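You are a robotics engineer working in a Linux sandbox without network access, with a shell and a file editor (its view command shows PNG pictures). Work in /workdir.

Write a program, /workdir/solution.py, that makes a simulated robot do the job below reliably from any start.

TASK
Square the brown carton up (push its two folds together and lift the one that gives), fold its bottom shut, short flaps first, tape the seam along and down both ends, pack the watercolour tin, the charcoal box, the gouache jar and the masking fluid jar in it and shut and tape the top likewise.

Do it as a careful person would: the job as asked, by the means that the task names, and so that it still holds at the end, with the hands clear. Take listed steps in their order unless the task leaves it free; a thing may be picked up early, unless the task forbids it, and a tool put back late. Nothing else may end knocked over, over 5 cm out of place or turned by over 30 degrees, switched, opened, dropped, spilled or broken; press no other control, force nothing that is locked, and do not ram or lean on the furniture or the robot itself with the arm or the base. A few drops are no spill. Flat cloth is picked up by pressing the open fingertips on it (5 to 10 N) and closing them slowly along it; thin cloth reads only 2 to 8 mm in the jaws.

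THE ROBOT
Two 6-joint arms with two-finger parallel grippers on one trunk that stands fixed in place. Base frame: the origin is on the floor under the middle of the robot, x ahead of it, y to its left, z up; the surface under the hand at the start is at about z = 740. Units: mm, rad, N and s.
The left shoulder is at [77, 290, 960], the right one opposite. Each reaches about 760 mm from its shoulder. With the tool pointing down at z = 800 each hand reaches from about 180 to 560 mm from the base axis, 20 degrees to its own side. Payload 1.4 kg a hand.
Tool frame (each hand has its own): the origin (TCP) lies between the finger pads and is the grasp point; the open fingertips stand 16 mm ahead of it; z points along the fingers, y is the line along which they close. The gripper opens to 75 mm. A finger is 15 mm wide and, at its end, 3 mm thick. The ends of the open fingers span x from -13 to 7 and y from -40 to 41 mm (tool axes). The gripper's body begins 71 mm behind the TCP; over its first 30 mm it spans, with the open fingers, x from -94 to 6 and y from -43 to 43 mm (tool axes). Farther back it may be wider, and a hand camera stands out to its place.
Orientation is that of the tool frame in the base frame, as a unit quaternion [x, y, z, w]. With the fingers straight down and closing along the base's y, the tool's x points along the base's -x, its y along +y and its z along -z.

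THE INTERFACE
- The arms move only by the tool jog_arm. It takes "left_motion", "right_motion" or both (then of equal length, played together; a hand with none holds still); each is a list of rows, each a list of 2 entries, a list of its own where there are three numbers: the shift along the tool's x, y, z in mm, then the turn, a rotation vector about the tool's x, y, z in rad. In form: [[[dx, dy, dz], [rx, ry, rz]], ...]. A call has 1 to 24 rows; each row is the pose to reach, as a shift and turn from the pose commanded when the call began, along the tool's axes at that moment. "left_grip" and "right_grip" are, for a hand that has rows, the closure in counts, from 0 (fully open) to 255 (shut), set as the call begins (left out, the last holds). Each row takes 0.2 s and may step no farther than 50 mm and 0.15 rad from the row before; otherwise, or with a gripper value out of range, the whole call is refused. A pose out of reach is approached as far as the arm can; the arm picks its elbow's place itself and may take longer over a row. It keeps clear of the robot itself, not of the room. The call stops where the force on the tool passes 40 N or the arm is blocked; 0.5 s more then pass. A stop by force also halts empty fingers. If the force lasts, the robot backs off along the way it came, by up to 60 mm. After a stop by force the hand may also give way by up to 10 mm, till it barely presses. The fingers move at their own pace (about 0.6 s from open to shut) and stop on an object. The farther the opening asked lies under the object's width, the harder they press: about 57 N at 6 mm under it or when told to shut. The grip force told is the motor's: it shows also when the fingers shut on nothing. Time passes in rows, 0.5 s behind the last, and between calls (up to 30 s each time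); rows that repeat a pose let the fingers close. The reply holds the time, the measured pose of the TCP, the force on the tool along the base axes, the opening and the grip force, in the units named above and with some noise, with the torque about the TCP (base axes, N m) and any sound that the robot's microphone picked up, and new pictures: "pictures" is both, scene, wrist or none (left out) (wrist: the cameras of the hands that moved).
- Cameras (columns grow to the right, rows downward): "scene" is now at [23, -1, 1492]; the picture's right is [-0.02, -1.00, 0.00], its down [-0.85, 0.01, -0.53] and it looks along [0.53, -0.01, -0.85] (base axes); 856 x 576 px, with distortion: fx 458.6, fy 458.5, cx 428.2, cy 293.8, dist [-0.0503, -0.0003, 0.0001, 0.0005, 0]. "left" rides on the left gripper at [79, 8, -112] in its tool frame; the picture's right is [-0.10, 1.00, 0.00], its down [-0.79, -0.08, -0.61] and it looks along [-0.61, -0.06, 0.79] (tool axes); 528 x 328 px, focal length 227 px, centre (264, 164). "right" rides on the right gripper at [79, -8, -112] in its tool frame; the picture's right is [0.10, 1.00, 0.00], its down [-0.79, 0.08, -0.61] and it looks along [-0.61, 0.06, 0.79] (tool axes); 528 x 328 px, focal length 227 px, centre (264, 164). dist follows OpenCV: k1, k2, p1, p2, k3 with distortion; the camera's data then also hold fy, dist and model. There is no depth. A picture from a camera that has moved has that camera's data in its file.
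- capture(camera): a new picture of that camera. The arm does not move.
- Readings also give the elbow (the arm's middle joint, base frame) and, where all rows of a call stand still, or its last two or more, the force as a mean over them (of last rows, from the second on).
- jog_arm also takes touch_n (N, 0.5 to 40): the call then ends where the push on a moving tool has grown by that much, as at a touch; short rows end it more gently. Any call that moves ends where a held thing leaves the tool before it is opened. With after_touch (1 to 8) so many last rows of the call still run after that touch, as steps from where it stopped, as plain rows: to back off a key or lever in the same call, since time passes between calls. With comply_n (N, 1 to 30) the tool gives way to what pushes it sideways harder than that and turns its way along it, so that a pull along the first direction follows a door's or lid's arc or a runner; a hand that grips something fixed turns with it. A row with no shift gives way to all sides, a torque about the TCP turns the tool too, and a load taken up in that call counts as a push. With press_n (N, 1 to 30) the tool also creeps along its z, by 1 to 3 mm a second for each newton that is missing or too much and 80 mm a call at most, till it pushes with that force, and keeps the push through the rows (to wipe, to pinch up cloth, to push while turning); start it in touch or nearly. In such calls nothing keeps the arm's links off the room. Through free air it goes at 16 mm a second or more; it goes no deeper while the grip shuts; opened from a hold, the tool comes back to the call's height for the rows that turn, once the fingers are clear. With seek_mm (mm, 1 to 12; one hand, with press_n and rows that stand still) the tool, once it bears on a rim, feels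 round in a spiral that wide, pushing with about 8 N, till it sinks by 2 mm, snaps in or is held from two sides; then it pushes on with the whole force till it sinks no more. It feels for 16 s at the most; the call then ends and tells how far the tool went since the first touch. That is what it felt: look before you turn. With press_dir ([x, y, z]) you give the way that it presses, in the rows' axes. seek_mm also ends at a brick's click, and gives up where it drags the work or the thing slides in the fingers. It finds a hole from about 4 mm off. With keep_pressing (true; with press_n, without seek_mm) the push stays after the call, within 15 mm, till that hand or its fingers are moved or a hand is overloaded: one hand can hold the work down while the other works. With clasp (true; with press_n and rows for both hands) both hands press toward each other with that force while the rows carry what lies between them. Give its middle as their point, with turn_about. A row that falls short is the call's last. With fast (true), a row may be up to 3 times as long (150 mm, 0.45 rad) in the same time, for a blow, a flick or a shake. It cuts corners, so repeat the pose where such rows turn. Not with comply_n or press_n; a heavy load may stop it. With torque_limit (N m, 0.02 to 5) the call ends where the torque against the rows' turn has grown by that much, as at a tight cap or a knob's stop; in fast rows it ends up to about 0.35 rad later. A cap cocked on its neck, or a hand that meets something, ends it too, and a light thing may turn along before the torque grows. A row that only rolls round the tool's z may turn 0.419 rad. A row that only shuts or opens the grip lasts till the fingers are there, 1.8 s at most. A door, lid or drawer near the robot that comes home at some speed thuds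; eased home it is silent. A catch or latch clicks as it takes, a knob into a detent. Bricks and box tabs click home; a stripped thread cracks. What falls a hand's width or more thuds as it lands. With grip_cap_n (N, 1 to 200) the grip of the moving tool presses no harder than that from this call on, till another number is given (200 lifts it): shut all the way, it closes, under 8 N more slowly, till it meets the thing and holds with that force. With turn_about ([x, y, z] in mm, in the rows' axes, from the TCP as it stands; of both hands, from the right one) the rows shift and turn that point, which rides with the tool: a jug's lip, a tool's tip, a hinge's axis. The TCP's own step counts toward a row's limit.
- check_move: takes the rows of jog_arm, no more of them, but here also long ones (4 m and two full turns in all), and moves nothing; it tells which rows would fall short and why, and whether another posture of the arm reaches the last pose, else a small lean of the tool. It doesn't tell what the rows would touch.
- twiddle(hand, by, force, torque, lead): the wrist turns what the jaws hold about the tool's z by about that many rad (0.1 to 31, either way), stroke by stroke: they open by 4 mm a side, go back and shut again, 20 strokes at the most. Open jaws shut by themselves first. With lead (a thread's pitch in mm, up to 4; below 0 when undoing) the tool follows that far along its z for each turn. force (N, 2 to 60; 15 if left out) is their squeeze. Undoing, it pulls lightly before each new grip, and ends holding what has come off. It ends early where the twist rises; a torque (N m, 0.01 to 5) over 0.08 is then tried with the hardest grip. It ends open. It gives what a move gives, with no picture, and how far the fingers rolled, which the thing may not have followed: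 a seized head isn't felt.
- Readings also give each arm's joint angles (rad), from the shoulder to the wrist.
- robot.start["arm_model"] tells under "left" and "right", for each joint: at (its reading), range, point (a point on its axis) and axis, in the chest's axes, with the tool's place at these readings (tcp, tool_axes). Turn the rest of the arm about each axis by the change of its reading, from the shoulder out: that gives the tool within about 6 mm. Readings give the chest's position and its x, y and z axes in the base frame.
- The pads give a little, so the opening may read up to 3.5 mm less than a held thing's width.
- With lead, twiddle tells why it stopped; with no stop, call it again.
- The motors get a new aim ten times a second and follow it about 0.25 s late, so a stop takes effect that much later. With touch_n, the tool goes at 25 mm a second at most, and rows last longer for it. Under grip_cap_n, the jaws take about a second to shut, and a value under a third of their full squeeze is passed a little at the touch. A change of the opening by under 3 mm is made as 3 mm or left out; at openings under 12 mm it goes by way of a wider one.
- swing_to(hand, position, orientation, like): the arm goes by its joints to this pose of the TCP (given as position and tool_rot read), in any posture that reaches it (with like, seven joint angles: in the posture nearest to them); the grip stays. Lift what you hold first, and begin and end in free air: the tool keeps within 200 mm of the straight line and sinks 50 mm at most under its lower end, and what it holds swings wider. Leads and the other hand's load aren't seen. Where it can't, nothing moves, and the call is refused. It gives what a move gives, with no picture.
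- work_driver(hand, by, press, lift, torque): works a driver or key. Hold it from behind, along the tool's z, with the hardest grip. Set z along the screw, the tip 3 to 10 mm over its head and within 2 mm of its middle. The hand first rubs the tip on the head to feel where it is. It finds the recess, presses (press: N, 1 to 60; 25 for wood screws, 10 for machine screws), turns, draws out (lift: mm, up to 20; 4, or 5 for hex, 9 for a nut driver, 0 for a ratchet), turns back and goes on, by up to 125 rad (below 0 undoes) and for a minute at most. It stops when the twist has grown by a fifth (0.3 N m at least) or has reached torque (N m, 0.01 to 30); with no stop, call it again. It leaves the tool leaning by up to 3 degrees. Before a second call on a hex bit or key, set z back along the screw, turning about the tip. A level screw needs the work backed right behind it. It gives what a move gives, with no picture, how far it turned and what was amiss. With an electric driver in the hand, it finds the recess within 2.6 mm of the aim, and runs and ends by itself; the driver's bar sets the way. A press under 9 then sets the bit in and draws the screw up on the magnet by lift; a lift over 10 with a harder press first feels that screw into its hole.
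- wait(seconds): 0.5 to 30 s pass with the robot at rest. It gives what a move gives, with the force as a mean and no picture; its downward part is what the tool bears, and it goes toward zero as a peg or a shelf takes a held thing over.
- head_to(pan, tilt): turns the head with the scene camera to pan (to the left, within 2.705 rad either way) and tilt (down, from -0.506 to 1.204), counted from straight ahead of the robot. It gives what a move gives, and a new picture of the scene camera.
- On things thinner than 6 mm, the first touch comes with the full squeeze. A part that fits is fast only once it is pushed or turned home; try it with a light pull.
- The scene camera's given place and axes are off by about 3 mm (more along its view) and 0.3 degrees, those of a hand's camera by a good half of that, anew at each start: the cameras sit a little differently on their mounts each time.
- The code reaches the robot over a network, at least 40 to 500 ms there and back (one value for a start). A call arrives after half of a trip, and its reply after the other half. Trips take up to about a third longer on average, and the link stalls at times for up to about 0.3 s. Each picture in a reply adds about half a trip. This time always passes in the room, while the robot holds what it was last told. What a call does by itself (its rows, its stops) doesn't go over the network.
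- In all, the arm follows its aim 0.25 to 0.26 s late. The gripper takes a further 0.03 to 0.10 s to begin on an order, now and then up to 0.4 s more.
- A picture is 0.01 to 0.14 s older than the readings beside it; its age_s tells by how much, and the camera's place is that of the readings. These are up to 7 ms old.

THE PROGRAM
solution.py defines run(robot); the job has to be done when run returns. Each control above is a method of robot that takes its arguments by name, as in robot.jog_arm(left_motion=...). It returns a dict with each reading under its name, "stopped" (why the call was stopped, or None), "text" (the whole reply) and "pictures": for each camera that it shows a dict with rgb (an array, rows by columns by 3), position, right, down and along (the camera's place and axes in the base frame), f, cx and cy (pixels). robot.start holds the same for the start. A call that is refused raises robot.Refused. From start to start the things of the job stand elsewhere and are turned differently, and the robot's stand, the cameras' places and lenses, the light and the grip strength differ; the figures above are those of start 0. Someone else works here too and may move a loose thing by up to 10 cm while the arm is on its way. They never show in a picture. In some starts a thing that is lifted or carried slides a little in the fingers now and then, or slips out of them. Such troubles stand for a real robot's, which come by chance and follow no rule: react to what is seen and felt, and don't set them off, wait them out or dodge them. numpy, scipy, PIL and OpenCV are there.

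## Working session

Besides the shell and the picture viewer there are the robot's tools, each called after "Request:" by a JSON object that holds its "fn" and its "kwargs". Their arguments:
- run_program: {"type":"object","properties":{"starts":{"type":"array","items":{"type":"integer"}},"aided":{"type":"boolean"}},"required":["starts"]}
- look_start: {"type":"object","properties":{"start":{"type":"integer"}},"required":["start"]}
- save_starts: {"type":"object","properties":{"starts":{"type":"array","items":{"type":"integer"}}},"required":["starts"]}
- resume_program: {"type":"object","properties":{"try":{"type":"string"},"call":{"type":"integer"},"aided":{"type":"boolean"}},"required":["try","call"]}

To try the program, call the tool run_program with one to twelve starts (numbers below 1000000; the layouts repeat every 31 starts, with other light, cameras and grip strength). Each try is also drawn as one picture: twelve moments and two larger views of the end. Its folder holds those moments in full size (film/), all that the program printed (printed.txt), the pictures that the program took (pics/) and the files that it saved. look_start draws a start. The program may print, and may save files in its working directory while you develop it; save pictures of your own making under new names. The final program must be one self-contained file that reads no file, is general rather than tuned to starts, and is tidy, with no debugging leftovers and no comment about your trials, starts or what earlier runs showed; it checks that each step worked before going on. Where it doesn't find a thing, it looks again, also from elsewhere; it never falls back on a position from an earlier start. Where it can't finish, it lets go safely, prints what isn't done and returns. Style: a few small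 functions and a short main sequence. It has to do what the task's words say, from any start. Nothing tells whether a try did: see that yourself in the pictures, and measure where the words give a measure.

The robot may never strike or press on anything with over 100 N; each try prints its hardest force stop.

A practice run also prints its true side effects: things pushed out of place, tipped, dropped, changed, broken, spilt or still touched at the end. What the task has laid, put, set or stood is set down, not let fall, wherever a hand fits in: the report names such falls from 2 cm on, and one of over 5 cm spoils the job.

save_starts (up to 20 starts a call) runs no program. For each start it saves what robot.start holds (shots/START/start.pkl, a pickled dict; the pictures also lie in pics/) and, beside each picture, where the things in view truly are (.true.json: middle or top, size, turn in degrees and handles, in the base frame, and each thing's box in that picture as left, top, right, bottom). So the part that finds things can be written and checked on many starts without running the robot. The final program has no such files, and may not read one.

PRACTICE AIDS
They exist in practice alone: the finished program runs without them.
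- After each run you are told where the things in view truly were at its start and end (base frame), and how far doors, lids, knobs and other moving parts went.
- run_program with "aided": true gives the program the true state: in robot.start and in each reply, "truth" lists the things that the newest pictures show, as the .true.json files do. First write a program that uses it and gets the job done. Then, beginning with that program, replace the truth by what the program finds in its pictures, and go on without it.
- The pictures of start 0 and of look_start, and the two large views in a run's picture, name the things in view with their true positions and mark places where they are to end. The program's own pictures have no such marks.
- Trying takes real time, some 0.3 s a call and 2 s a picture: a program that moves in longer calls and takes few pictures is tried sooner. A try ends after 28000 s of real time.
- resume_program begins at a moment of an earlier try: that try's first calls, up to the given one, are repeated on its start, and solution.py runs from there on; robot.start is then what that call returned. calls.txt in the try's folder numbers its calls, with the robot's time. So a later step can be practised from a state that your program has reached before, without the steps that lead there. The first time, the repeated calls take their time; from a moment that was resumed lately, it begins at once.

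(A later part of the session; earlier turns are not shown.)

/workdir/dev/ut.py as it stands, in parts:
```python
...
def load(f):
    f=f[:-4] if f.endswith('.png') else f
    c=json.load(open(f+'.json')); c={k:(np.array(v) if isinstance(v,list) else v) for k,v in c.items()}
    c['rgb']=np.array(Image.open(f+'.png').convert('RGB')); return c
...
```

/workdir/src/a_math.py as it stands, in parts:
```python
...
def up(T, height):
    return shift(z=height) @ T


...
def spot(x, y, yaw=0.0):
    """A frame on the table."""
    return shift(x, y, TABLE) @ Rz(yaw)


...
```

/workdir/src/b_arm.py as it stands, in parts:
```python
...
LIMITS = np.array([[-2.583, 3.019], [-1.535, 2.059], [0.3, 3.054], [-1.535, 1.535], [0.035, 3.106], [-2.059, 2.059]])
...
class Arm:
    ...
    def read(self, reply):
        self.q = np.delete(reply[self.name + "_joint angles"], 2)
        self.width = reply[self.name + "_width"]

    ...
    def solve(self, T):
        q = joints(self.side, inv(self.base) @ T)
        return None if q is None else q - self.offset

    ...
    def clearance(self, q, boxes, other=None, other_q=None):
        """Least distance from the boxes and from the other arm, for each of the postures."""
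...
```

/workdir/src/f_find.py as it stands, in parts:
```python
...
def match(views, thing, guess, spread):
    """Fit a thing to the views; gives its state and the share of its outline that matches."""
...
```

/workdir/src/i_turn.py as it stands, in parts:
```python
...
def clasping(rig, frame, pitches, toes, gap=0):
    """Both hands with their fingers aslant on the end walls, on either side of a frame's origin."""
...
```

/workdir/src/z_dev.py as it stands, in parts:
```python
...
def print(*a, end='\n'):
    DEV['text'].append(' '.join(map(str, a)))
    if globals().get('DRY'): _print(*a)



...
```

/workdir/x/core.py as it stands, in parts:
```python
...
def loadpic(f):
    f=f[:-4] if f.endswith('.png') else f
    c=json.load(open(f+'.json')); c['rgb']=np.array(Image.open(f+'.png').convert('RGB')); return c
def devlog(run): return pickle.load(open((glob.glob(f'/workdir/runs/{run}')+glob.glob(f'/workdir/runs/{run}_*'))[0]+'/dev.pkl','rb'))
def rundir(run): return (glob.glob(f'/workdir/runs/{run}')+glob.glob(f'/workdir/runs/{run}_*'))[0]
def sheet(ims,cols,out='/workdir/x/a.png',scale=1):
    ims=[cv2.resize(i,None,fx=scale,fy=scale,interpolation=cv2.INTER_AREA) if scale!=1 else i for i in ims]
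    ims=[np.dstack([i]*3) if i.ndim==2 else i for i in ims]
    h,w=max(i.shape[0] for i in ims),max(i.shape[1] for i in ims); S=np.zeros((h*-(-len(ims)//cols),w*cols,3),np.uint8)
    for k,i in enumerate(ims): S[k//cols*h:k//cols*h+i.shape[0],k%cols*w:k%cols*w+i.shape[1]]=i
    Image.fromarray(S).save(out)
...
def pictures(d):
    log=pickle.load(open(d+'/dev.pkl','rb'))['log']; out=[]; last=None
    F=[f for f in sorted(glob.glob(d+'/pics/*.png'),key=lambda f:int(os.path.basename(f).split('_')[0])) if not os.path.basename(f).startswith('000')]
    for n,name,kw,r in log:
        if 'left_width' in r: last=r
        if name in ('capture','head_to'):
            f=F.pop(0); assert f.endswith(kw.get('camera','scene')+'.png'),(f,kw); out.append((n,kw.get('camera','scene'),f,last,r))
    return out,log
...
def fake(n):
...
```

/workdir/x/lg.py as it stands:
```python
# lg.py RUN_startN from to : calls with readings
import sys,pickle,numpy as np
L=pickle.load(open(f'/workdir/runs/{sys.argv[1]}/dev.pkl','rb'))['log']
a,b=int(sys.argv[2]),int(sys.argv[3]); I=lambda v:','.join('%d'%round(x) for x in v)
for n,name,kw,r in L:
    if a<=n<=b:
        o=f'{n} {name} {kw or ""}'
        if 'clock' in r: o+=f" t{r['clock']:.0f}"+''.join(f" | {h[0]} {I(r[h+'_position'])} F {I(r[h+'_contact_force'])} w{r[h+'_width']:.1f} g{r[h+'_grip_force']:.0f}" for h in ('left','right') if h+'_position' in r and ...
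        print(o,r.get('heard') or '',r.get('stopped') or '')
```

View /workdir/x/a.png

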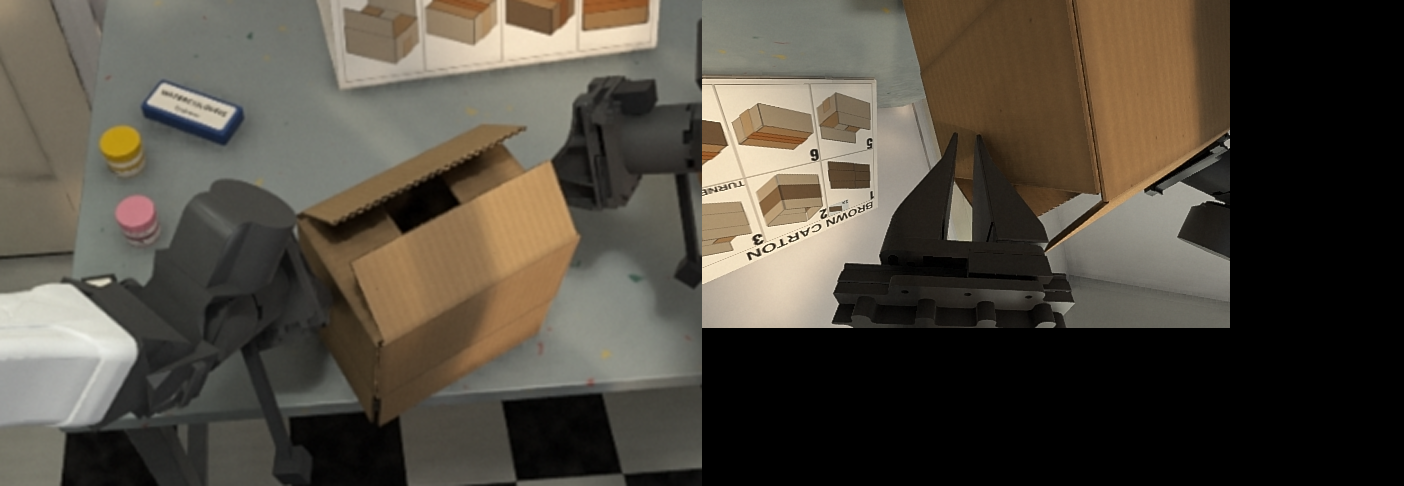

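```bash
cd /workdir; cat > x/t11.py <<'E'
import re,sys,glob
for d in sorted(glob.glob('runs/%s_*'%sys.argv[1])):
    if d[9:] in sys.argv[2:]: continue
    out=d[9:]+': '
    for l in open(d+'/log.txt'):
        m=re.match(r'  roll #(\d+) (\S+) -> (\S+) ?(.*)',l)
        if m:
            c=m[2].split(','); p=m[3].split(',')
            if m[4].strip() or m[2] in('-114,-45,10','-114,-16,10','-101,12,5','114,-5,-56','114,-48,-56'): out+=f"{c[0]},{c[1]}>{p[1]},{p[2]}{'*'*m[4].count('rip')}{'!'*m[4].count('snap')} "
        if 'heard' in l: out+='|| %s\n   '%l.count('snap')
    print(out)
E
python3 x/t11.py 074 start19 start22 start27 start12
```

```text
start0: -114,-45>-121,-48 -114,-45>-116,-47* -114,-16>-113,-22* -101,12>-98,10* -15,12>-11,11*** 50,12>55,12**** 90,12>88,12** 114,-5>114,-17 114,-5>110,-15 114,-16>110,-23* 114,-38>110,-46* 114,-48>111,-55 || 1
   -114,-45>-122,-47 -114,-45>-118,-48* -114,-16>-119,-23* -101,12>-91,10* -15,12>-14,11*** 50,12>49,12*** 90,12>82,12* -104,13>-105,10* -101,12>-103,9 -15,12>-20,10*** 50,12>47,11** 90,12>82,11** 94,12>83,12* 114,-5>111,-24 114,-5>107,-21 114,-16>107,-31* 114,-27>107,-43* 114,-38>107,-53*! 114,-48>107,-62* || 2
   
start11: -114,-45>-118,-48 -114,-45>-114,-46* -114,-16>-115,-17* -101,12>-99,14* -15,12>-7,14*** 50,12>59,13**** 90,12>95,11** 114,-5>119,-11 114,-5>115,-10 114,-27>115,-30* 114,-38>116,-39* 114,-48>116,-51 || 1
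   
start3: -114,-45>-117,-49* -114,-45>-111,-47 -114,-16>-113,-19* -101,12>-93,13* -15,12>-12,13*** 50,12>53,14*** 90,12>87,10** -104,13>-100,14* -101,12>-98,13 -15,12>-13,12** 50,12>52,12**** 90,12>87,10** 114,-5>120,-15 114,-5>116,-16* 114,-16>117,-24* 114,-38>116,-46* 114,-48>116,-56 || 1
   
start8: -114,-45>-119,-47 -114,-45>-115,-49* -114,-16>-116,-20* -101,12>-96,14* -15,12>-13,14*** 50,12>52,14*** 90,12>87,11** -104,13>-101,15* -101,12>-101,14 -15,12>-15,13*** 50,12>51,12*** 90,12>87,10** 114,-5>117,-14 114,-5>113,-14* 114,-16>113,-23* 114,-38>113,-44* 114,-48>114,-54 || 1
   
```

```bash
cd /workdir; rm -f x/a.png; cat > x/t12.py <<'E'
exec(open('/workdir/x/core.py').read())
ims=[]
for s,n0 in ((0,316),(11,299),(8,327),(3,290),(19,315),(22,329)):
    P,log=pictures(rundir(f'074_start{s}'))
    head=[p for p in P if p[0]>=n0-3 and p[1]=='scene'][0]
    row=[cv2.resize(loadpic(head[2])['rgb'][190:400,330:600],(422,328),interpolation=cv2.INTER_CUBIC)]
    for cam in ('left','right'):
        c=[p for p in P if n0<p[0]<n0+25 and p[1]==cam]
        row.append(loadpic(c[0][2])['rgb'][:, 50:472] if c else np.zeros((328,422,3),np.uint8))
    ims.append(row)
sheet([i for r in ims[:3] for i in r]+[r[0] for r in ims[3:]],3)
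E
python3 x/t12.py
```

```text
(no output)
```

View /workdir/x/a.png

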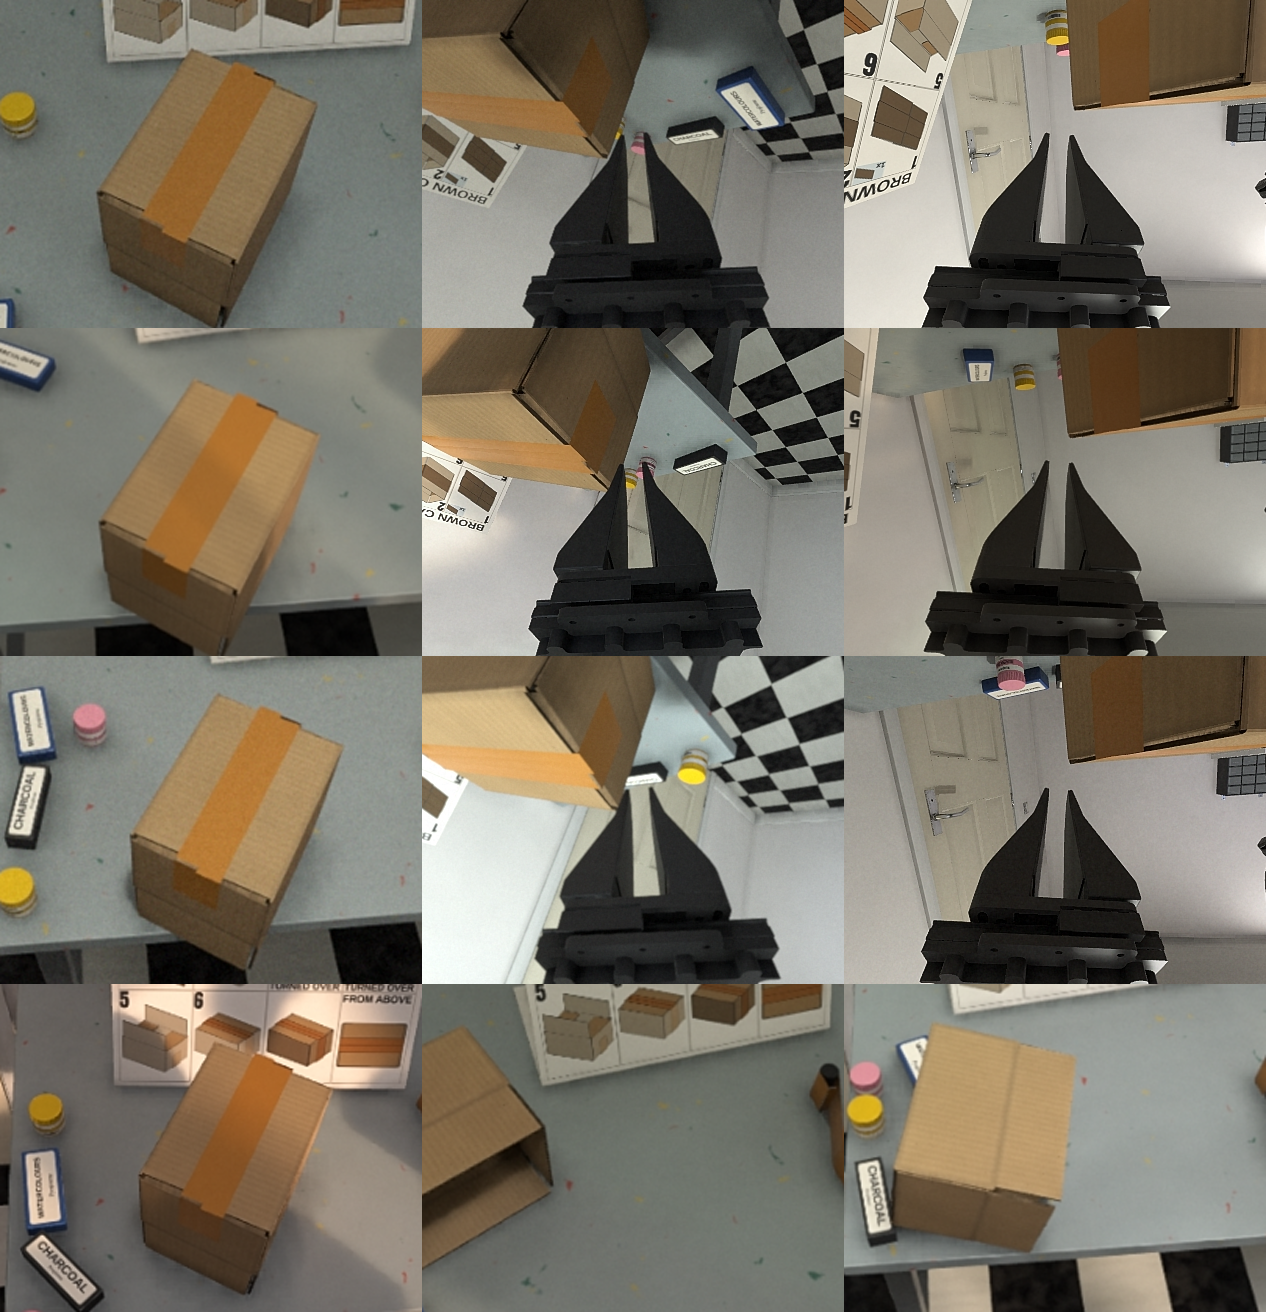

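```bash
cd /workdir; python3 x/lg.py 074_start22 324 336 | cut -c1-170;  python3 x/lg.py 074_start19 310 322 | cut -c1-170; python3 x/lg.py 074_start27 254 266 | cut -c1-170; python3 x/lg.py 074_start12 171 178 | cut -c1-170
```

```text
324 jog_arm  t541 | l 426,-76,927 F -1,1,14 w0.0 g42 | r 208,-2,1055 F 0,0,-3 w21.8 g54  
325 jog_arm  t542 | l 424,-73,930 F -2,0,4 w0.0 g41 | r 207,-1,1056 F 1,0,-3 w21.8 g54  
326 jog_arm  t543 | l 424,-72,930 F -2,1,4 w0.0 g41 | r 206,-2,1103 F 0,0,-5 w21.8 g54  
327 jog_arm  t549 | l 204,572,1090 F 0,1,1 w0.0 g41 | r 206,-2,1103 F 1,1,-5 w21.8 g55  
328 jog_arm  t555 | l 203,571,1090 F 1,1,2 w0.0 g42 | r 493,-407,1081 F -3,1,-6 w21.8 g54  
329 jog_arm  t559 | l 203,571,1090 F 1,1,1 w0.0 g42 | r 423,-550,785 F 0,1,-4 w21.8 g54  
330 jog_arm  t561 | l 203,571,1090 F 0,2,1 w0.0 g41 | r 422,-567,803 F 0,0,-6 w21.8 g54  
331 jog_arm  t562 | l 203,571,1090 F 0,1,1 w0.0 g42 | r 426,-561,769 F -2,1,1 w21.8 g54  
332 jog_arm  t564 | l 203,571,1090 F 1,0,1 w0.0 g42 | r 426,-561,768 F -2,1,5 w21.8 g54  
333 jog_arm {'right_grip': 0} t566 | l 203,571,1090 F 1,1,1 w0.0 g41 | r 425,-562,769 F 0,0,1 w74.9 g0  
334 jog_arm  t568 | l 203,571,1090 F 1,1,2 w0.0 g42 | r 420,-563,821 F 0,0,-1 w74.9 g0  
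335 jog_arm  t572 | l 202,571,1090 F 0,1,0 w0.0 g41 | r 225,-571,986 F 1,-2,1 w74.9 g0  
336 capture {'camera': 'scene'}  
310 jog_arm  t528 | l 406,30,920 F -1,4,16 w0.0 g38 | r 210,89,1050 F 0,0,-4 w21.8 g50  
311 jog_arm  t530 | l 406,29,922 F -3,0,6 w0.0 g38 | r 210,90,1050 F 0,0,-5 w21.8 g51  
312 jog_arm  t531 | l 408,30,923 F -1,1,7 w0.0 g38 | r 209,89,1105 F -1,0,-6 w21.8 g50  
313 jog_arm  t536 | l 233,582,1021 F 2,1,1 w0.0 g38 | r 209,89,1106 F 0,1,-5 w21.8 g50  
314 jog_arm  t543 | l 233,582,1021 F 1,1,1 w0.0 g38 | r 499,-361,1085 F 0,1,-3 w21.8 g50  
315 jog_arm  t548 | l 233,581,1021 F 1,1,0 w0.0 g38 | r 404,-480,778 F 0,0,-2 w21.8 g50  
316 jog_arm  t549 | l 233,581,1021 F 2,1,0 w0.0 g38 | r 409,-507,806 F 0,1,-5 w21.8 g50  
317 jog_arm  t551 | l 233,581,1021 F 1,2,0 w0.0 g38 | r 413,-499,767 F -2,-1,3 w21.6 g50  
318 jog_arm  t552 | l 233,581,1020 F 0,1,1 w0.0 g38 | r 413,-499,766 F -1,-1,7 w21.8 g50  
319 jog_arm {'right_grip': 0} t554 | l 233,581,1020 F 1,2,1 w0.0 g38 | r 413,-500,767 F 1,0,1 w74.6 g0  
320 jog_arm  t556 | l 233,581,1020 F 1,1,1 w0.0 g38 | r 405,-503,817 F -1,1,-1 w74.6 g0  
321 jog_arm  t561 | l 232,581,1020 F 1,1,1 w0.0 g39 | r 230,-578,986 F 0,-1,1 w74.6 g0  
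322 capture {'camera': 'scene'}  
254 jog_arm  t416 | l 404,29,920 F -2,2,14 w0.0 g41 | r 219,81,1038 F 0,0,-4 w21.8 g54  
255 jog_arm  t417 | l 404,30,922 F -2,-1,5 w0.0 g42 | r 218,81,1038 F 0,0,-3 w21.8 g54  
256 jog_arm  t419 | l 406,30,923 F 0,0,4 w0.0 g42 | r 217,82,1091 F -1,0,-5 w21.8 g54  
257 jog_arm  t424 | l 227,580,1039 F 1,2,2 w0.0 g41 | r 217,82,1091 F 0,0,-6 w21.8 g54  
258 jog_arm  t430 | l 226,580,1039 F 2,1,1 w0.0 g42 | r 501,-326,1064 F 0,0,-3 w21.8 g54  
259 jog_arm  t435 | l 226,579,1039 F 1,2,0 w0.0 g41 | r 424,-433,775 F 0,0,-1 w21.8 g53  
260 jog_arm  t436 | l 226,579,1039 F 0,1,1 w0.0 g42 | r 420,-461,796 F 0,-1,-6 w21.8 g54  
261 jog_arm  t438 | l 226,579,1039 F 0,1,1 w0.0 g42 | r 422,-454,760 F -3,0,6 w21.8 g55  
262 jog_arm  t439 | l 226,579,1038 F 1,0,1 w0.0 g42 | r 422,-454,760 F -3,0,11 w21.8 g54  
263 jog_arm {'right_grip': 0} t440 | l 226,579,1038 F 1,2,0 w0.0 g42 | r 413,-445,756 F -6,-1,12 w74.2 g0  
264 jog_arm  t442 | l 226,579,1038 F 1,1,2 w0.0 g41 | r 419,-457,807 F 0,0,-2 w74.8 g0  
265 jog_arm  t447 | l 225,579,1038 F 1,1,1 w0.0 g42 | r 227,-571,972 F 1,-1,1 w74.8 g0  
266 capture {'camera': 'scene'}  
171 jog_arm  t266 | l 432,-104,929 F 3,4,12 w0.0 g46 | r 454,-146,957 F -3,-1,22 w0.0 g46  
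172 jog_arm  t267 | l 421,-103,937 F 2,1,4 w0.0 g46 | r 452,-146,953 F -4,1,18 w0.0 g46  
173 jog_arm  t268 | l 410,-105,934 F 0,2,4 w0.0 g46 | r 448,-152,953 F -2,3,4 w0.0 g46  
174 jog_arm  t274 | l 351,472,918 F 0,0,0 w0.0 g46 | r 328,-504,961 F 0,1,-1 w0.0 g46  
175 jog_arm  t277 | l 256,588,1054 F -1,0,-1 w0.0 g46 | r 193,-582,1020 F 0,0,-1 w0.0 g46  
176 capture {'camera': 'scene'}  
177 capture {'camera': 'scene'}  
178 capture {'camera': 'scene'}  
```

```bash
cd /workdir
cat > x/t8.py <<'E'
exec(open('/workdir/x/core.py').read())
np.set_printoptions(precision=3,suppress=True)
D=devlog('074_start11'); L={l[0]:l for l in D['log']}; A=dict(D['arms'])
for n in (460,461,462,463,473,474,475,476,477):
    r=L[n][3]
    for a in A.get(n,[]):
        if a[0]=='left': print(n,'q',np.delete(r['left_joint angles'],2),'want',a[1],'bias',a[3].round(2),'goal',a[6][:3,3].round(),np.round(r['left_contact_force']))
import collections
C=collections.Counter()
for d in glob.glob('/workdir/runs/0[67]*'):
    try: D=pickle.load(open(d+'/dev.pkl','rb'))
    except: continue
    for l in D['log']:
        for k,v in l[3].items():
            if 'reach' in k or 'short' in k: C[(k[:150],str(v)[:150])]+=1
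for k,v in C.most_common(4): print(v,k)
E
python3 x/t8.py; grep -l swing_to dev/*.py | head -3
```

```text
460 q [0.38  1.274 0.658 0.309 2.025 0.654] want [0.38  1.302 0.658 0.328 2.035 0.643] bias [-0. -0. -0.  0. -0. -0.] goal [708. 114. 794.] [-6.  2.  2.]
461 q [0.382 1.311 0.651 0.333 2.042 0.641] want [0.38  1.302 0.658 0.328 2.035 0.643] bias [-0.    0.03 -0.    0.02  0.01 -0.01] goal [708. 114. 794.] [-5.  2.  1.]
462 q [0.372 1.375 0.555 0.237 2.042 0.641] want [0.37  1.423 0.527 0.333 2.028 0.635] bias [-0.    0.01 -0.    0.02  0.01 -0.01] goal [716. 117. 765.] [-17.   6.   7.]
463 q [0.374 1.393 0.623 0.255 2.063 0.63 ] want [0.37  1.423 0.527 0.333 2.028 0.635] bias [-0.    0.01 -0.    0.02  0.01 -0.01] goal [716. 117. 765.] [ 1. -1.  0.]
473 q [0.291 1.23  0.817 0.016 1.744 0.147] want [0.298 1.276 0.785 0.072 1.753 0.144] bias [0. 0. 0. 0. 0. 0.] goal [732. 135. 789.] [-5.  2.  2.]
474 q [0.307 1.279 0.764 0.091 1.749 0.145] want [0.298 1.276 0.785 0.072 1.753 0.144] bias [ 0.01  0.05 -0.03  0.06  0.01  0.  ] goal [732. 135. 789.] [-2.  1.  1.]
475 q [0.302 1.377 0.642 0.106 1.747 0.143] want [0.294 1.407 0.632 0.093 1.75  0.141] bias [ 0.01  0.02 -0.01  0.05  0.01  0.  ] goal [742. 134. 760.] [-6.  2.  2.]
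476 q [0.3   1.395 0.613 0.126 1.747 0.143] want [0.294 1.407 0.632 0.093 1.75  0.141] bias [ 0.01  0.02 -0.01  0.05  0.01  0.  ] goal [742. 134. 760.] [-1.  0.  1.]
477 q [0.307 1.237 0.803 0.098 1.751 0.143] want [0.299 1.257 0.804 0.072 1.754 0.144] bias [ 0.01  0.01 -0.    0.04  0.01  0.  ] goal [731. 135. 793.] [ 4. -1. -3.]
122 ('every row is in reach', '')
3 ('right hand would fall short', "row 16 (row 16: the arm would meet the robot's body; short by 7.0 mm and 0.0 rad; no clear posture reaches the last pose from here; it does with the t")
2 ('right hand would fall short', "row 13, 14, 15, 16 (row 13: the arm would meet the robot's body; short by 10.0 mm and 0.0 rad; no clear posture reaches the last pose from here)")
2 ('right hand would fall short', 'row 1 (row 1: joint 6 at its end (1 is at the shoulder); short by 5.0 mm and 0.052 rad; no clear posture reaches the last pose from here; it does with')
dev/lib1.py
```

```bash
cd /workdir; grep -n -B3 -A10 swing_to dev/lib1.py | head -50; cat x/ed.py; cat x/dry2.py; cat x/dryall.sh
```

```text
102-    def swing(s, h, T):
103-        a = s.arm[h]
104-        a.cmd = T = a.aim(T)
105:        return s.call('swing_to', hand=h, position=T[:3, 3].tolist(), orientation=Rotation.from_matrix(T[:3, :3]).as_quat().tolist())
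106-
107-    def send(s, rows, **kw):
108-        """rows: commanded poses for each hand."""
109-        for h in rows:
110-            rows[h] = [s.arm[h].cmd] + rows[h]
111-        out = {h: [] for h in rows}
112-        for i in range(len(rows[h]) - 1):
113-            k = max(max(np.linalg.norm(w[i + 1][:3, 3] - w[i][:3, 3]) / 49, np.linalg.norm(rotvec(w[i][:3, :3].T @ w[i + 1][:3, :3])) / 0.148) for w in rows.values())
114-            k = max(1, int(np.ceil(k)))
115-            for h, w in rows.items():
def sub(p,*pairs):
    s=open('/workdir/src/'+p).read()
    for a,b in zip(pairs[::2],pairs[1::2]):
        if isinstance(a,tuple):
            i=s.index(a[0]); j=s.index(a[1],i+1) if a[1] else len(s); s=s[:i]+b+s[j:]
        else:
            assert s.count(a)==1,(p,a,s.count(a)); s=s.replace(a,b)
    open('/workdir/src/'+p,'w').write(s)
# kinematic dry run of the whole job on true layouts, with collision warnings: dry2.py n [n...]
import core,sys,time
from core import *
core.DRY=True; P=core._print
def go(n):
    rig=fake(n); st=rig.robot.start; clock=[0]; warn={}; now=['']
    class R:
        start=st; Refused=ZeroDivisionError
        def __getattr__(s,k):
            def f(**kw):
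                clock[0]+=0.2*max([len(v) for k,v in kw.items() if 'motion' in k]+[0])+.7
                for a in rig.arms:
                    if a.name+'_grip' in kw:
                        a.width=75*(1-kw[a.name+'_grip']/255); fr=sys._getframe(); names=[]
                        while fr: names.append(fr.f_code.co_name); fr=fr.f_back
                        if 'pick' in names: a.width=min((t for k,t in rig.things.items() if k!='carton'),key=lambda t:np.hypot(*(t.state[:2]-a.goal[:2,3]))).width-1
                        elif 'lead_by_flap' in names and a.width<1: a.width=3
                    a.q=a.want
                return dict(stopped=None,heard='rip, rip, rip')
            return f
    rig.robot=R(); rig.look=lambda arm=None:None
    def sight(rig,name,*a,**k): rig.known.add(name); return True
    def judge(rig,*shapes):
        fr=sys._getframe(1); k=fr.f_code.co_name; i=0
        if k in('square_up','tip_over'): i=(fr.f_locals['_']>0)==(k=='square_up')
        rig.stand_aside(); rig.carton.state=np.r_[rig.carton.state[:3],shapes[int(i)]]; return int(i)
    core.judge=judge; core.sight=sight; core.feel_table=lambda rig,poses: rig.move(poses); core.print=lambda *a,**k:None
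    old=core.Arm.aim
    def aim(a,T):
        r=old(a,T); fr=sys._getframe(); names=[]
        while fr: names.append(fr.f_code.co_name); fr=fr.f_back
        where=next(k for k in names if k not in ('aim','move','relax','grip','follow','<dictcomp>','<listcomp>','roll','shear','stand_aside','first_end','seam','last_end','cover'))
        def note(k,v,lim):
            key=now[0],where,a.name[0],k
            if v<lim and v<warn.get(key,(99,))[0]: warn[key]=(round(float(v),2 if k=='slack' else None),[int(x) for x in T[:3,3]])
        note('slack',a.slack(T),0.03)
        if where!='travel':
            c,rad=a.balls(a.want); c,rad=c[3:],rad[3:]
            for k,b in zip(('trunk','pole','shL','shR','leaflet','kit'),rig.fixed[1:]): note(k,(b.distance(c)-rad).min(),5)
            for k in rig.known-{'carton'}:
                if where not in('pick','put') and not rig.things[k].level: note(k[:5],min((b.distance(c)-rad).min() for b in rig.things[k].boxes()),0)
        return r
    core.Arm.aim=aim; t0=time.time()
    try:
        for i,(step,*args) in enumerate(steps(rig)):
            now[0]=i
            if i: step(rig,*args)
    except Trouble as e: warn['FAIL',now[0]]=str(e),[f.name for f in traceback.extract_tb(e.__traceback__)[1:]]
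    core.Arm.aim=old
    P(n,'t=%d cpu %d'%(clock[0],time.time()-t0),'; '.join(' '.join(map(str,k))+' '+str(v) for k,v in warn.items()),flush=True)
for n in sys.argv[1:]: go(int(n))
cd /workdir/x; python3 dry2.py $(seq 0 2 30) > /tmp/d0 2>&1 & python3 dry2.py $(seq 1 2 30) > /tmp/d1 2>&1; wait; sort -n /tmp/d0 /tmp/d1 | sed 's/[0-9]* lay_tape r trunk ([^)]*);*//g; s/[0-9]* p[a-z]* r kit ([^)]*);*//g' | cut -c1-330
```

```bash
cd /workdir; for n in 0 3 8 11 12 19 22 27; do echo "== $n $(grep -h 'probe' runs/074_start$n/log.txt | sed "s/  probe //; s/the arm would meet the robot's body; short by/body/g; s/(row //g" | tr -d "'" | cut -c1-70 | tr '\n' ' ')"; done; grep -hE 'packed|slot 0 #[0-9]+ \|' runs/074_start{0,11}/log.txt | sed 's/| l .*| r/| r/' | cut -c1-100; python3 - <<'E'
exec(open('/workdir/x/core.py').read())
L=devlog('074_start8')['log']
for i,l in enumerate(L):
    if 'left the tool' in (l[3].get('stopped') or ''): print(l[0],l[3]['clock'],[k[0] for k in L[:i] if k[2].get('left_grip')==255 or k[2].get('right_grip')==255]); n=l[0]
os.system(f'python3 x/lg.py 074_start8 {n-4} {n+1} l | cut -c1-110')
E
```

```text
== 0 clasp [ok, ok] claspB [ok, ok] wall ["16: the arm would meet the robots body; short ", "13: the arm w off ["14: the arm would meet the robots body; short ", "16: the arm wo 
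== 3 clasp ["16: the arm would meet the robots body; short ", "16: the arm  claspB [ok, ok] wall [ok, "13: the arm would meet the robots body; short "] off ["15: the arm would meet the robots body; short ", "16: the arm wo 
== 8 clasp [ok, ok] claspB [ok, ok] wall [ok, "13: the arm would meet the robots body; short "] off ["15: the arm would meet the robots body; short ", "16: the arm wo 
== 11 clasp ["16: the arm would meet the robots body; short ", ok] claspB [ok, ok] wall [ok, "13: the arm would meet the robots body; short "] off ["15: the arm would meet the robots body; short ", "16: the arm wo 
== 12 clasp [ok, ok] claspB [16: joint 6 at its end (1 is at the shoulder); , ok] wall ["14: the arm would meet the robots body; short ", "14: the arm w off ["12: the arm would meet the robots body; short ", ok] 
== 19 clasp [ok, ok] claspB [ok, ok] wall ["15: the arm would meet the robots body; short ", "14: the arm w off ["13: the arm would meet the robots body; short ", ok] 
== 22 clasp [ok, "16: the arm would meet the robots body; short "] claspB [ok, ok] wall ["16: the arm would meet the robots body; short ", "13: the arm w off ["14: the arm would meet the robots body; short ", ok] 
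== 27 clasp [ok, "16: the arm would meet the robots body; short "] claspB [ok, ok] wall ["16: the arm would meet the robots body; short ", "13: the arm w off ["13: the arm would meet the robots body; short ", "16: the arm wo 
  slot 0 #443 | r p 403,-213,772 off -1,1,-2 deg 0,0,0 F -1,0,0 w 49
  packed 0.9830508474576272 #447 | r p 349,-205,945 off 1,-2,0 deg 0,0,0 F 3,1,0 w 60
  slot 0 #478 | r p 387,-161,775 off -1,0,1 deg 0,0,0 F 0,-1,1 w 33
  packed 0 #482 | r p 347,-202,945 off -2,1,0 deg 0,0,0 F 2,0,0 w 45
  slot 0 #530 | r p 406,-206,808 off -8,1,-4 deg 0,1,0 F 0,0,0 w 44
  packed 1.0 #534 | r p 355,-209,962 off -4,-6,0 deg -1,1,0 F 1,0,1 w 55
  slot 0 #566 | r p 391,-159,814 off -7,2,-1 deg 0,0,0 F 0,1,0 w 39
  packed 0 #570 | r p 352,-196,960 off -5,1,-3 deg 0,1,0 F 2,0,1 w 50
  slot 0 #524 | r p 437,-213,772 off -3,-3,-2 deg 0,1,0 F 0,1,3 w 50
  packed 0.9830508474576272 #528 | r p 384,-195,942 off -1,3,-4 deg -1,1,0 F 3,0,1 w 60
  slot 0 #559 | r p 423,-160,774 off -2,-3,0 deg 0,1,0 F 0,-1,5 w 32
  packed 0.7692307692307693 #563 | r p 381,-194,941 off -5,4,-5 deg 0,1,0 F 3,1,1 w 44
  slot 0 #596 | r p 448,-204,813 off -2,-2,1 deg 0,0,0 F 0,1,0 w 44
  packed 0.918918918918919 #600 | r p 395,-196,958 off -1,3,-4 deg 0,1,0 F 2,1,0 w 54
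  slot 0 #653 | r p 435,-157,816 off -1,0,1 deg 0,0,0 F 0,0,0 w 40
  packed 0.775 #657 | r p 391,-193,961 off -4,-1,-2 deg 0,0,1 F 2,0,1 w 50
77 jog_arm  t149 | l 416,-60,794 F 0,0,-1 w74.6 g0  
78 jog_arm  t151 | l 422,-58,763 F -1,2,0 w74.6 g0  
79 jog_arm {'left_grip': 255} t153 | l 423,-57,763 F -1,2,2 w49.5 g52  
80 jog_arm  t154 | l 415,-61,797 F 1,1,-2 w49.5 g52  
81 jog_arm  t157 | l 588,-2,891 F 1,0,-1 w0.0 g41  stopped in row 6 (left hand): the held thing left the tool;
82 jog_arm  t159 | l 590,-3,940 F -3,2,-1 w0.0 g40  
81 157.4 [44, 64, 79]
```

```bash
cd /workdir; rm -f x/a.png; cat > x/t13.py <<'E'
exec(open('/workdir/x/core.py').read())
ims=[]
for s,n0 in ((0,257),(27,187)):
    P,log=pictures(rundir(f'074_start{s}'))
    ims.append(loadpic([p for p in P if p[0]==n0][0][2])['rgb'])
for s in (0,11):
    P,log=pictures(rundir(f'074_start{s}'))
    ns=[int(l.split('#')[1].split()[0]) for l in open(f'runs/074_start{s}/log.txt') if 'packed' in l]
    ims.append(loadpic([p for p in P if p[0]==ns[-1]-1][0][2])['rgb']); ims.append(cv2.resize(loadpic([p for p in P if p[0]==ns[-1]][0][2])['rgb'][200:419,320:672],(528,328),interpolation=cv2.INTER_CUBIC))
sheet(ims,2)
E
python3 x/t13.py
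```

```text
(no output)
```

View /workdir/x/a.png

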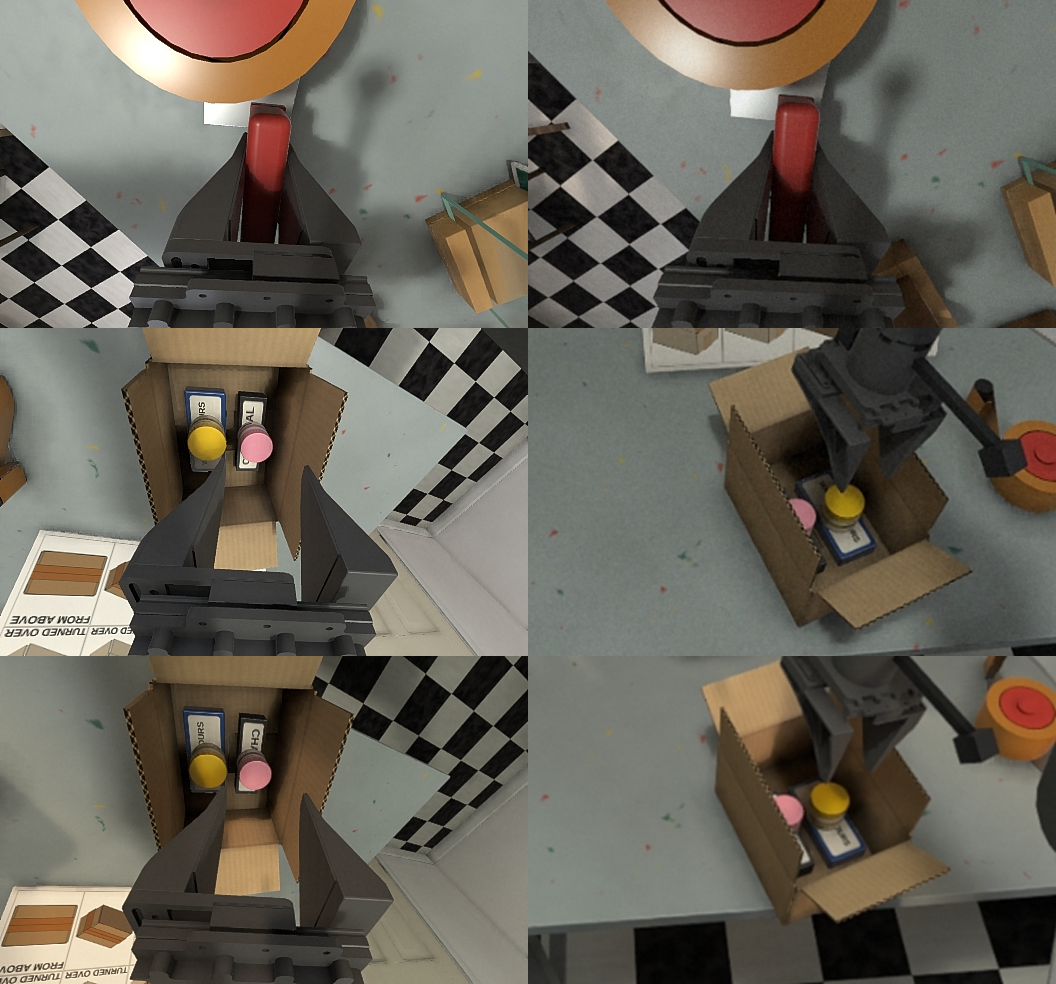

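```bash
cd /workdir; cp -r src /tmp/src_074; cat > x/t14.py <<'E'
exec(open('/workdir/x/core.py').read())
np.set_printoptions(precision=2,suppress=True)
rig=fake(3)
def lim(a,T):
    q=a.solve(T)
    if q is None: return 'far'
    m=np.r_[q-LIMITS[:,0],LIMITS[:,1]-q]; i=m.argmin(); a.width=12
    return '%s%d %.2f c%d'%('-+'[i//6],i%6,m[i],a.clearance(q,rig.fixed[1:5]))
for x,y,yaw in ((410,-125,55),(405,-126,59),(410,-40,55),(440,-125,65)):
  for z in (137,69):
    for rise,toe,gap in ((0,58,0),(0,58,25),(60,68,40),(60,58,40),(40,58,30)):
        print((x,y,yaw,z,rise,toe,gap),'L',[lim(rig.left,clasping(rig,up(spot(x,y,yaw),z+rise),(p,28),(toe,toe),gap)[rig.left]) for p in (60,75,90)],'R',[lim(rig.right,clasping(rig,up(spot(x,y,yaw),z+rise),(60,p),(toe,toe),gap)[rig.right]) for p in (15,28)]) if (y==-126 or (rise,gap) in((0,0),(60,40)) and toe<60) else 0
E
python3 x/t14.py | tr -d "'"
```

```text
(410, -125, 55, 137, 0, 58, 0) L [+5 0.24 c14, +5 0.24 c47, +5 0.22 c76] R [-4 0.20 c102, +3 0.29 c102]
(410, -125, 55, 137, 60, 58, 40) L [+5 0.17 c74, +5 0.19 c92, +5 0.19 c93] R [+3 -0.37 c107, +3 -0.32 c108]
(410, -125, 55, 69, 0, 58, 0) L [+5 0.24 c-22, +5 0.24 c-13, +5 0.22 c14] R [-4 0.20 c105, -4 0.38 c104]
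(410, -125, 55, 69, 60, 58, 40) L [+5 0.17 c6, +5 0.19 c38, +5 0.19 c57] R [+3 -0.12 c107, +3 0.02 c106]
(405, -126, 59, 137, 0, 58, 0) L [+5 0.10 c14, +5 0.12 c46, +5 0.11 c75] R [+3 -0.05 c105, +3 0.11 c104]
(405, -126, 59, 137, 0, 58, 25) L [+5 0.05 c14, +5 0.08 c46, +5 0.08 c61] R [+3 -0.29 c109, +3 -0.09 c107]
(405, -126, 59, 137, 60, 68, 40) L [+5 -0.07 c83, +5 0.02 c89, +5 0.06 c90] R [-4 0.21 c100, +3 0.28 c101]
(405, -126, 59, 137, 60, 58, 40) L [+5 0.02 c74, +5 0.06 c84, +5 0.06 c84] R [far, far]
(405, -126, 59, 137, 40, 58, 30) L [+5 0.04 c54, +5 0.08 c75, +5 0.07 c76] R [+3 -0.54 c112, +3 -0.36 c111]
(405, -126, 59, 69, 0, 58, 0) L [+5 0.10 c-27, +5 0.12 c-18, +5 0.11 c10] R [-5 0.08 c108, +3 0.30 c106]
(405, -126, 59, 69, 0, 58, 25) L [+5 0.05 c-48, +5 0.08 c-21, +5 0.08 c5] R [+3 -0.13 c113, +3 0.11 c110]
(405, -126, 59, 69, 60, 68, 40) L [+5 -0.07 c17, +5 0.02 c50, +5 0.06 c54] R [-4 0.21 c101, -4 0.42 c102]
(405, -126, 59, 69, 60, 58, 40) L [+5 0.02 c6, +5 0.06 c38, +5 0.06 c45] R [far, +3 -0.27 c114]
(405, -126, 59, 69, 40, 58, 30) L [+5 0.04 c-13, +5 0.08 c18, +5 0.07 c45] R [+3 -0.27 c112, +3 -0.04 c109]
(410, -40, 55, 137, 0, 58, 0) L [+5 0.39 c14, +5 0.39 c47, +5 0.38 c76] R [-4 0.21 c101, -4 0.39 c101]
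(410, -40, 55, 137, 60, 58, 40) L [+5 0.32 c74, +5 0.35 c92, +5 0.36 c93] R [-4 0.19 c102, +3 0.34 c102]
(410, -40, 55, 69, 0, 58, 0) L [+5 0.39 c-22, +5 0.39 c-13, +5 0.38 c14] R [-4 0.21 c102, -4 0.39 c102]
(410, -40, 55, 69, 60, 58, 40) L [+5 0.32 c6, +5 0.35 c38, +5 0.36 c57] R [-4 0.19 c103, -4 0.38 c103]
(440, -125, 65, 137, 0, 58, 0) L [+5 0.02 c27, +5 0.05 c57, +5 0.04 c86] R [far, far]
(440, -125, 65, 137, 60, 58, 40) L [+5 -0.06 c74, +5 -0.02 c101, +5 -0.02 c101] R [far, far]
(440, -125, 65, 69, 0, 58, 0) L [+5 0.02 c10, +5 0.05 c17, +5 0.04 c35] R [far, far]
(440, -125, 65, 69, 60, 58, 40) L [+5 -0.06 c6, +5 -0.02 c38, +5 -0.02 c66] R [far, far]
```

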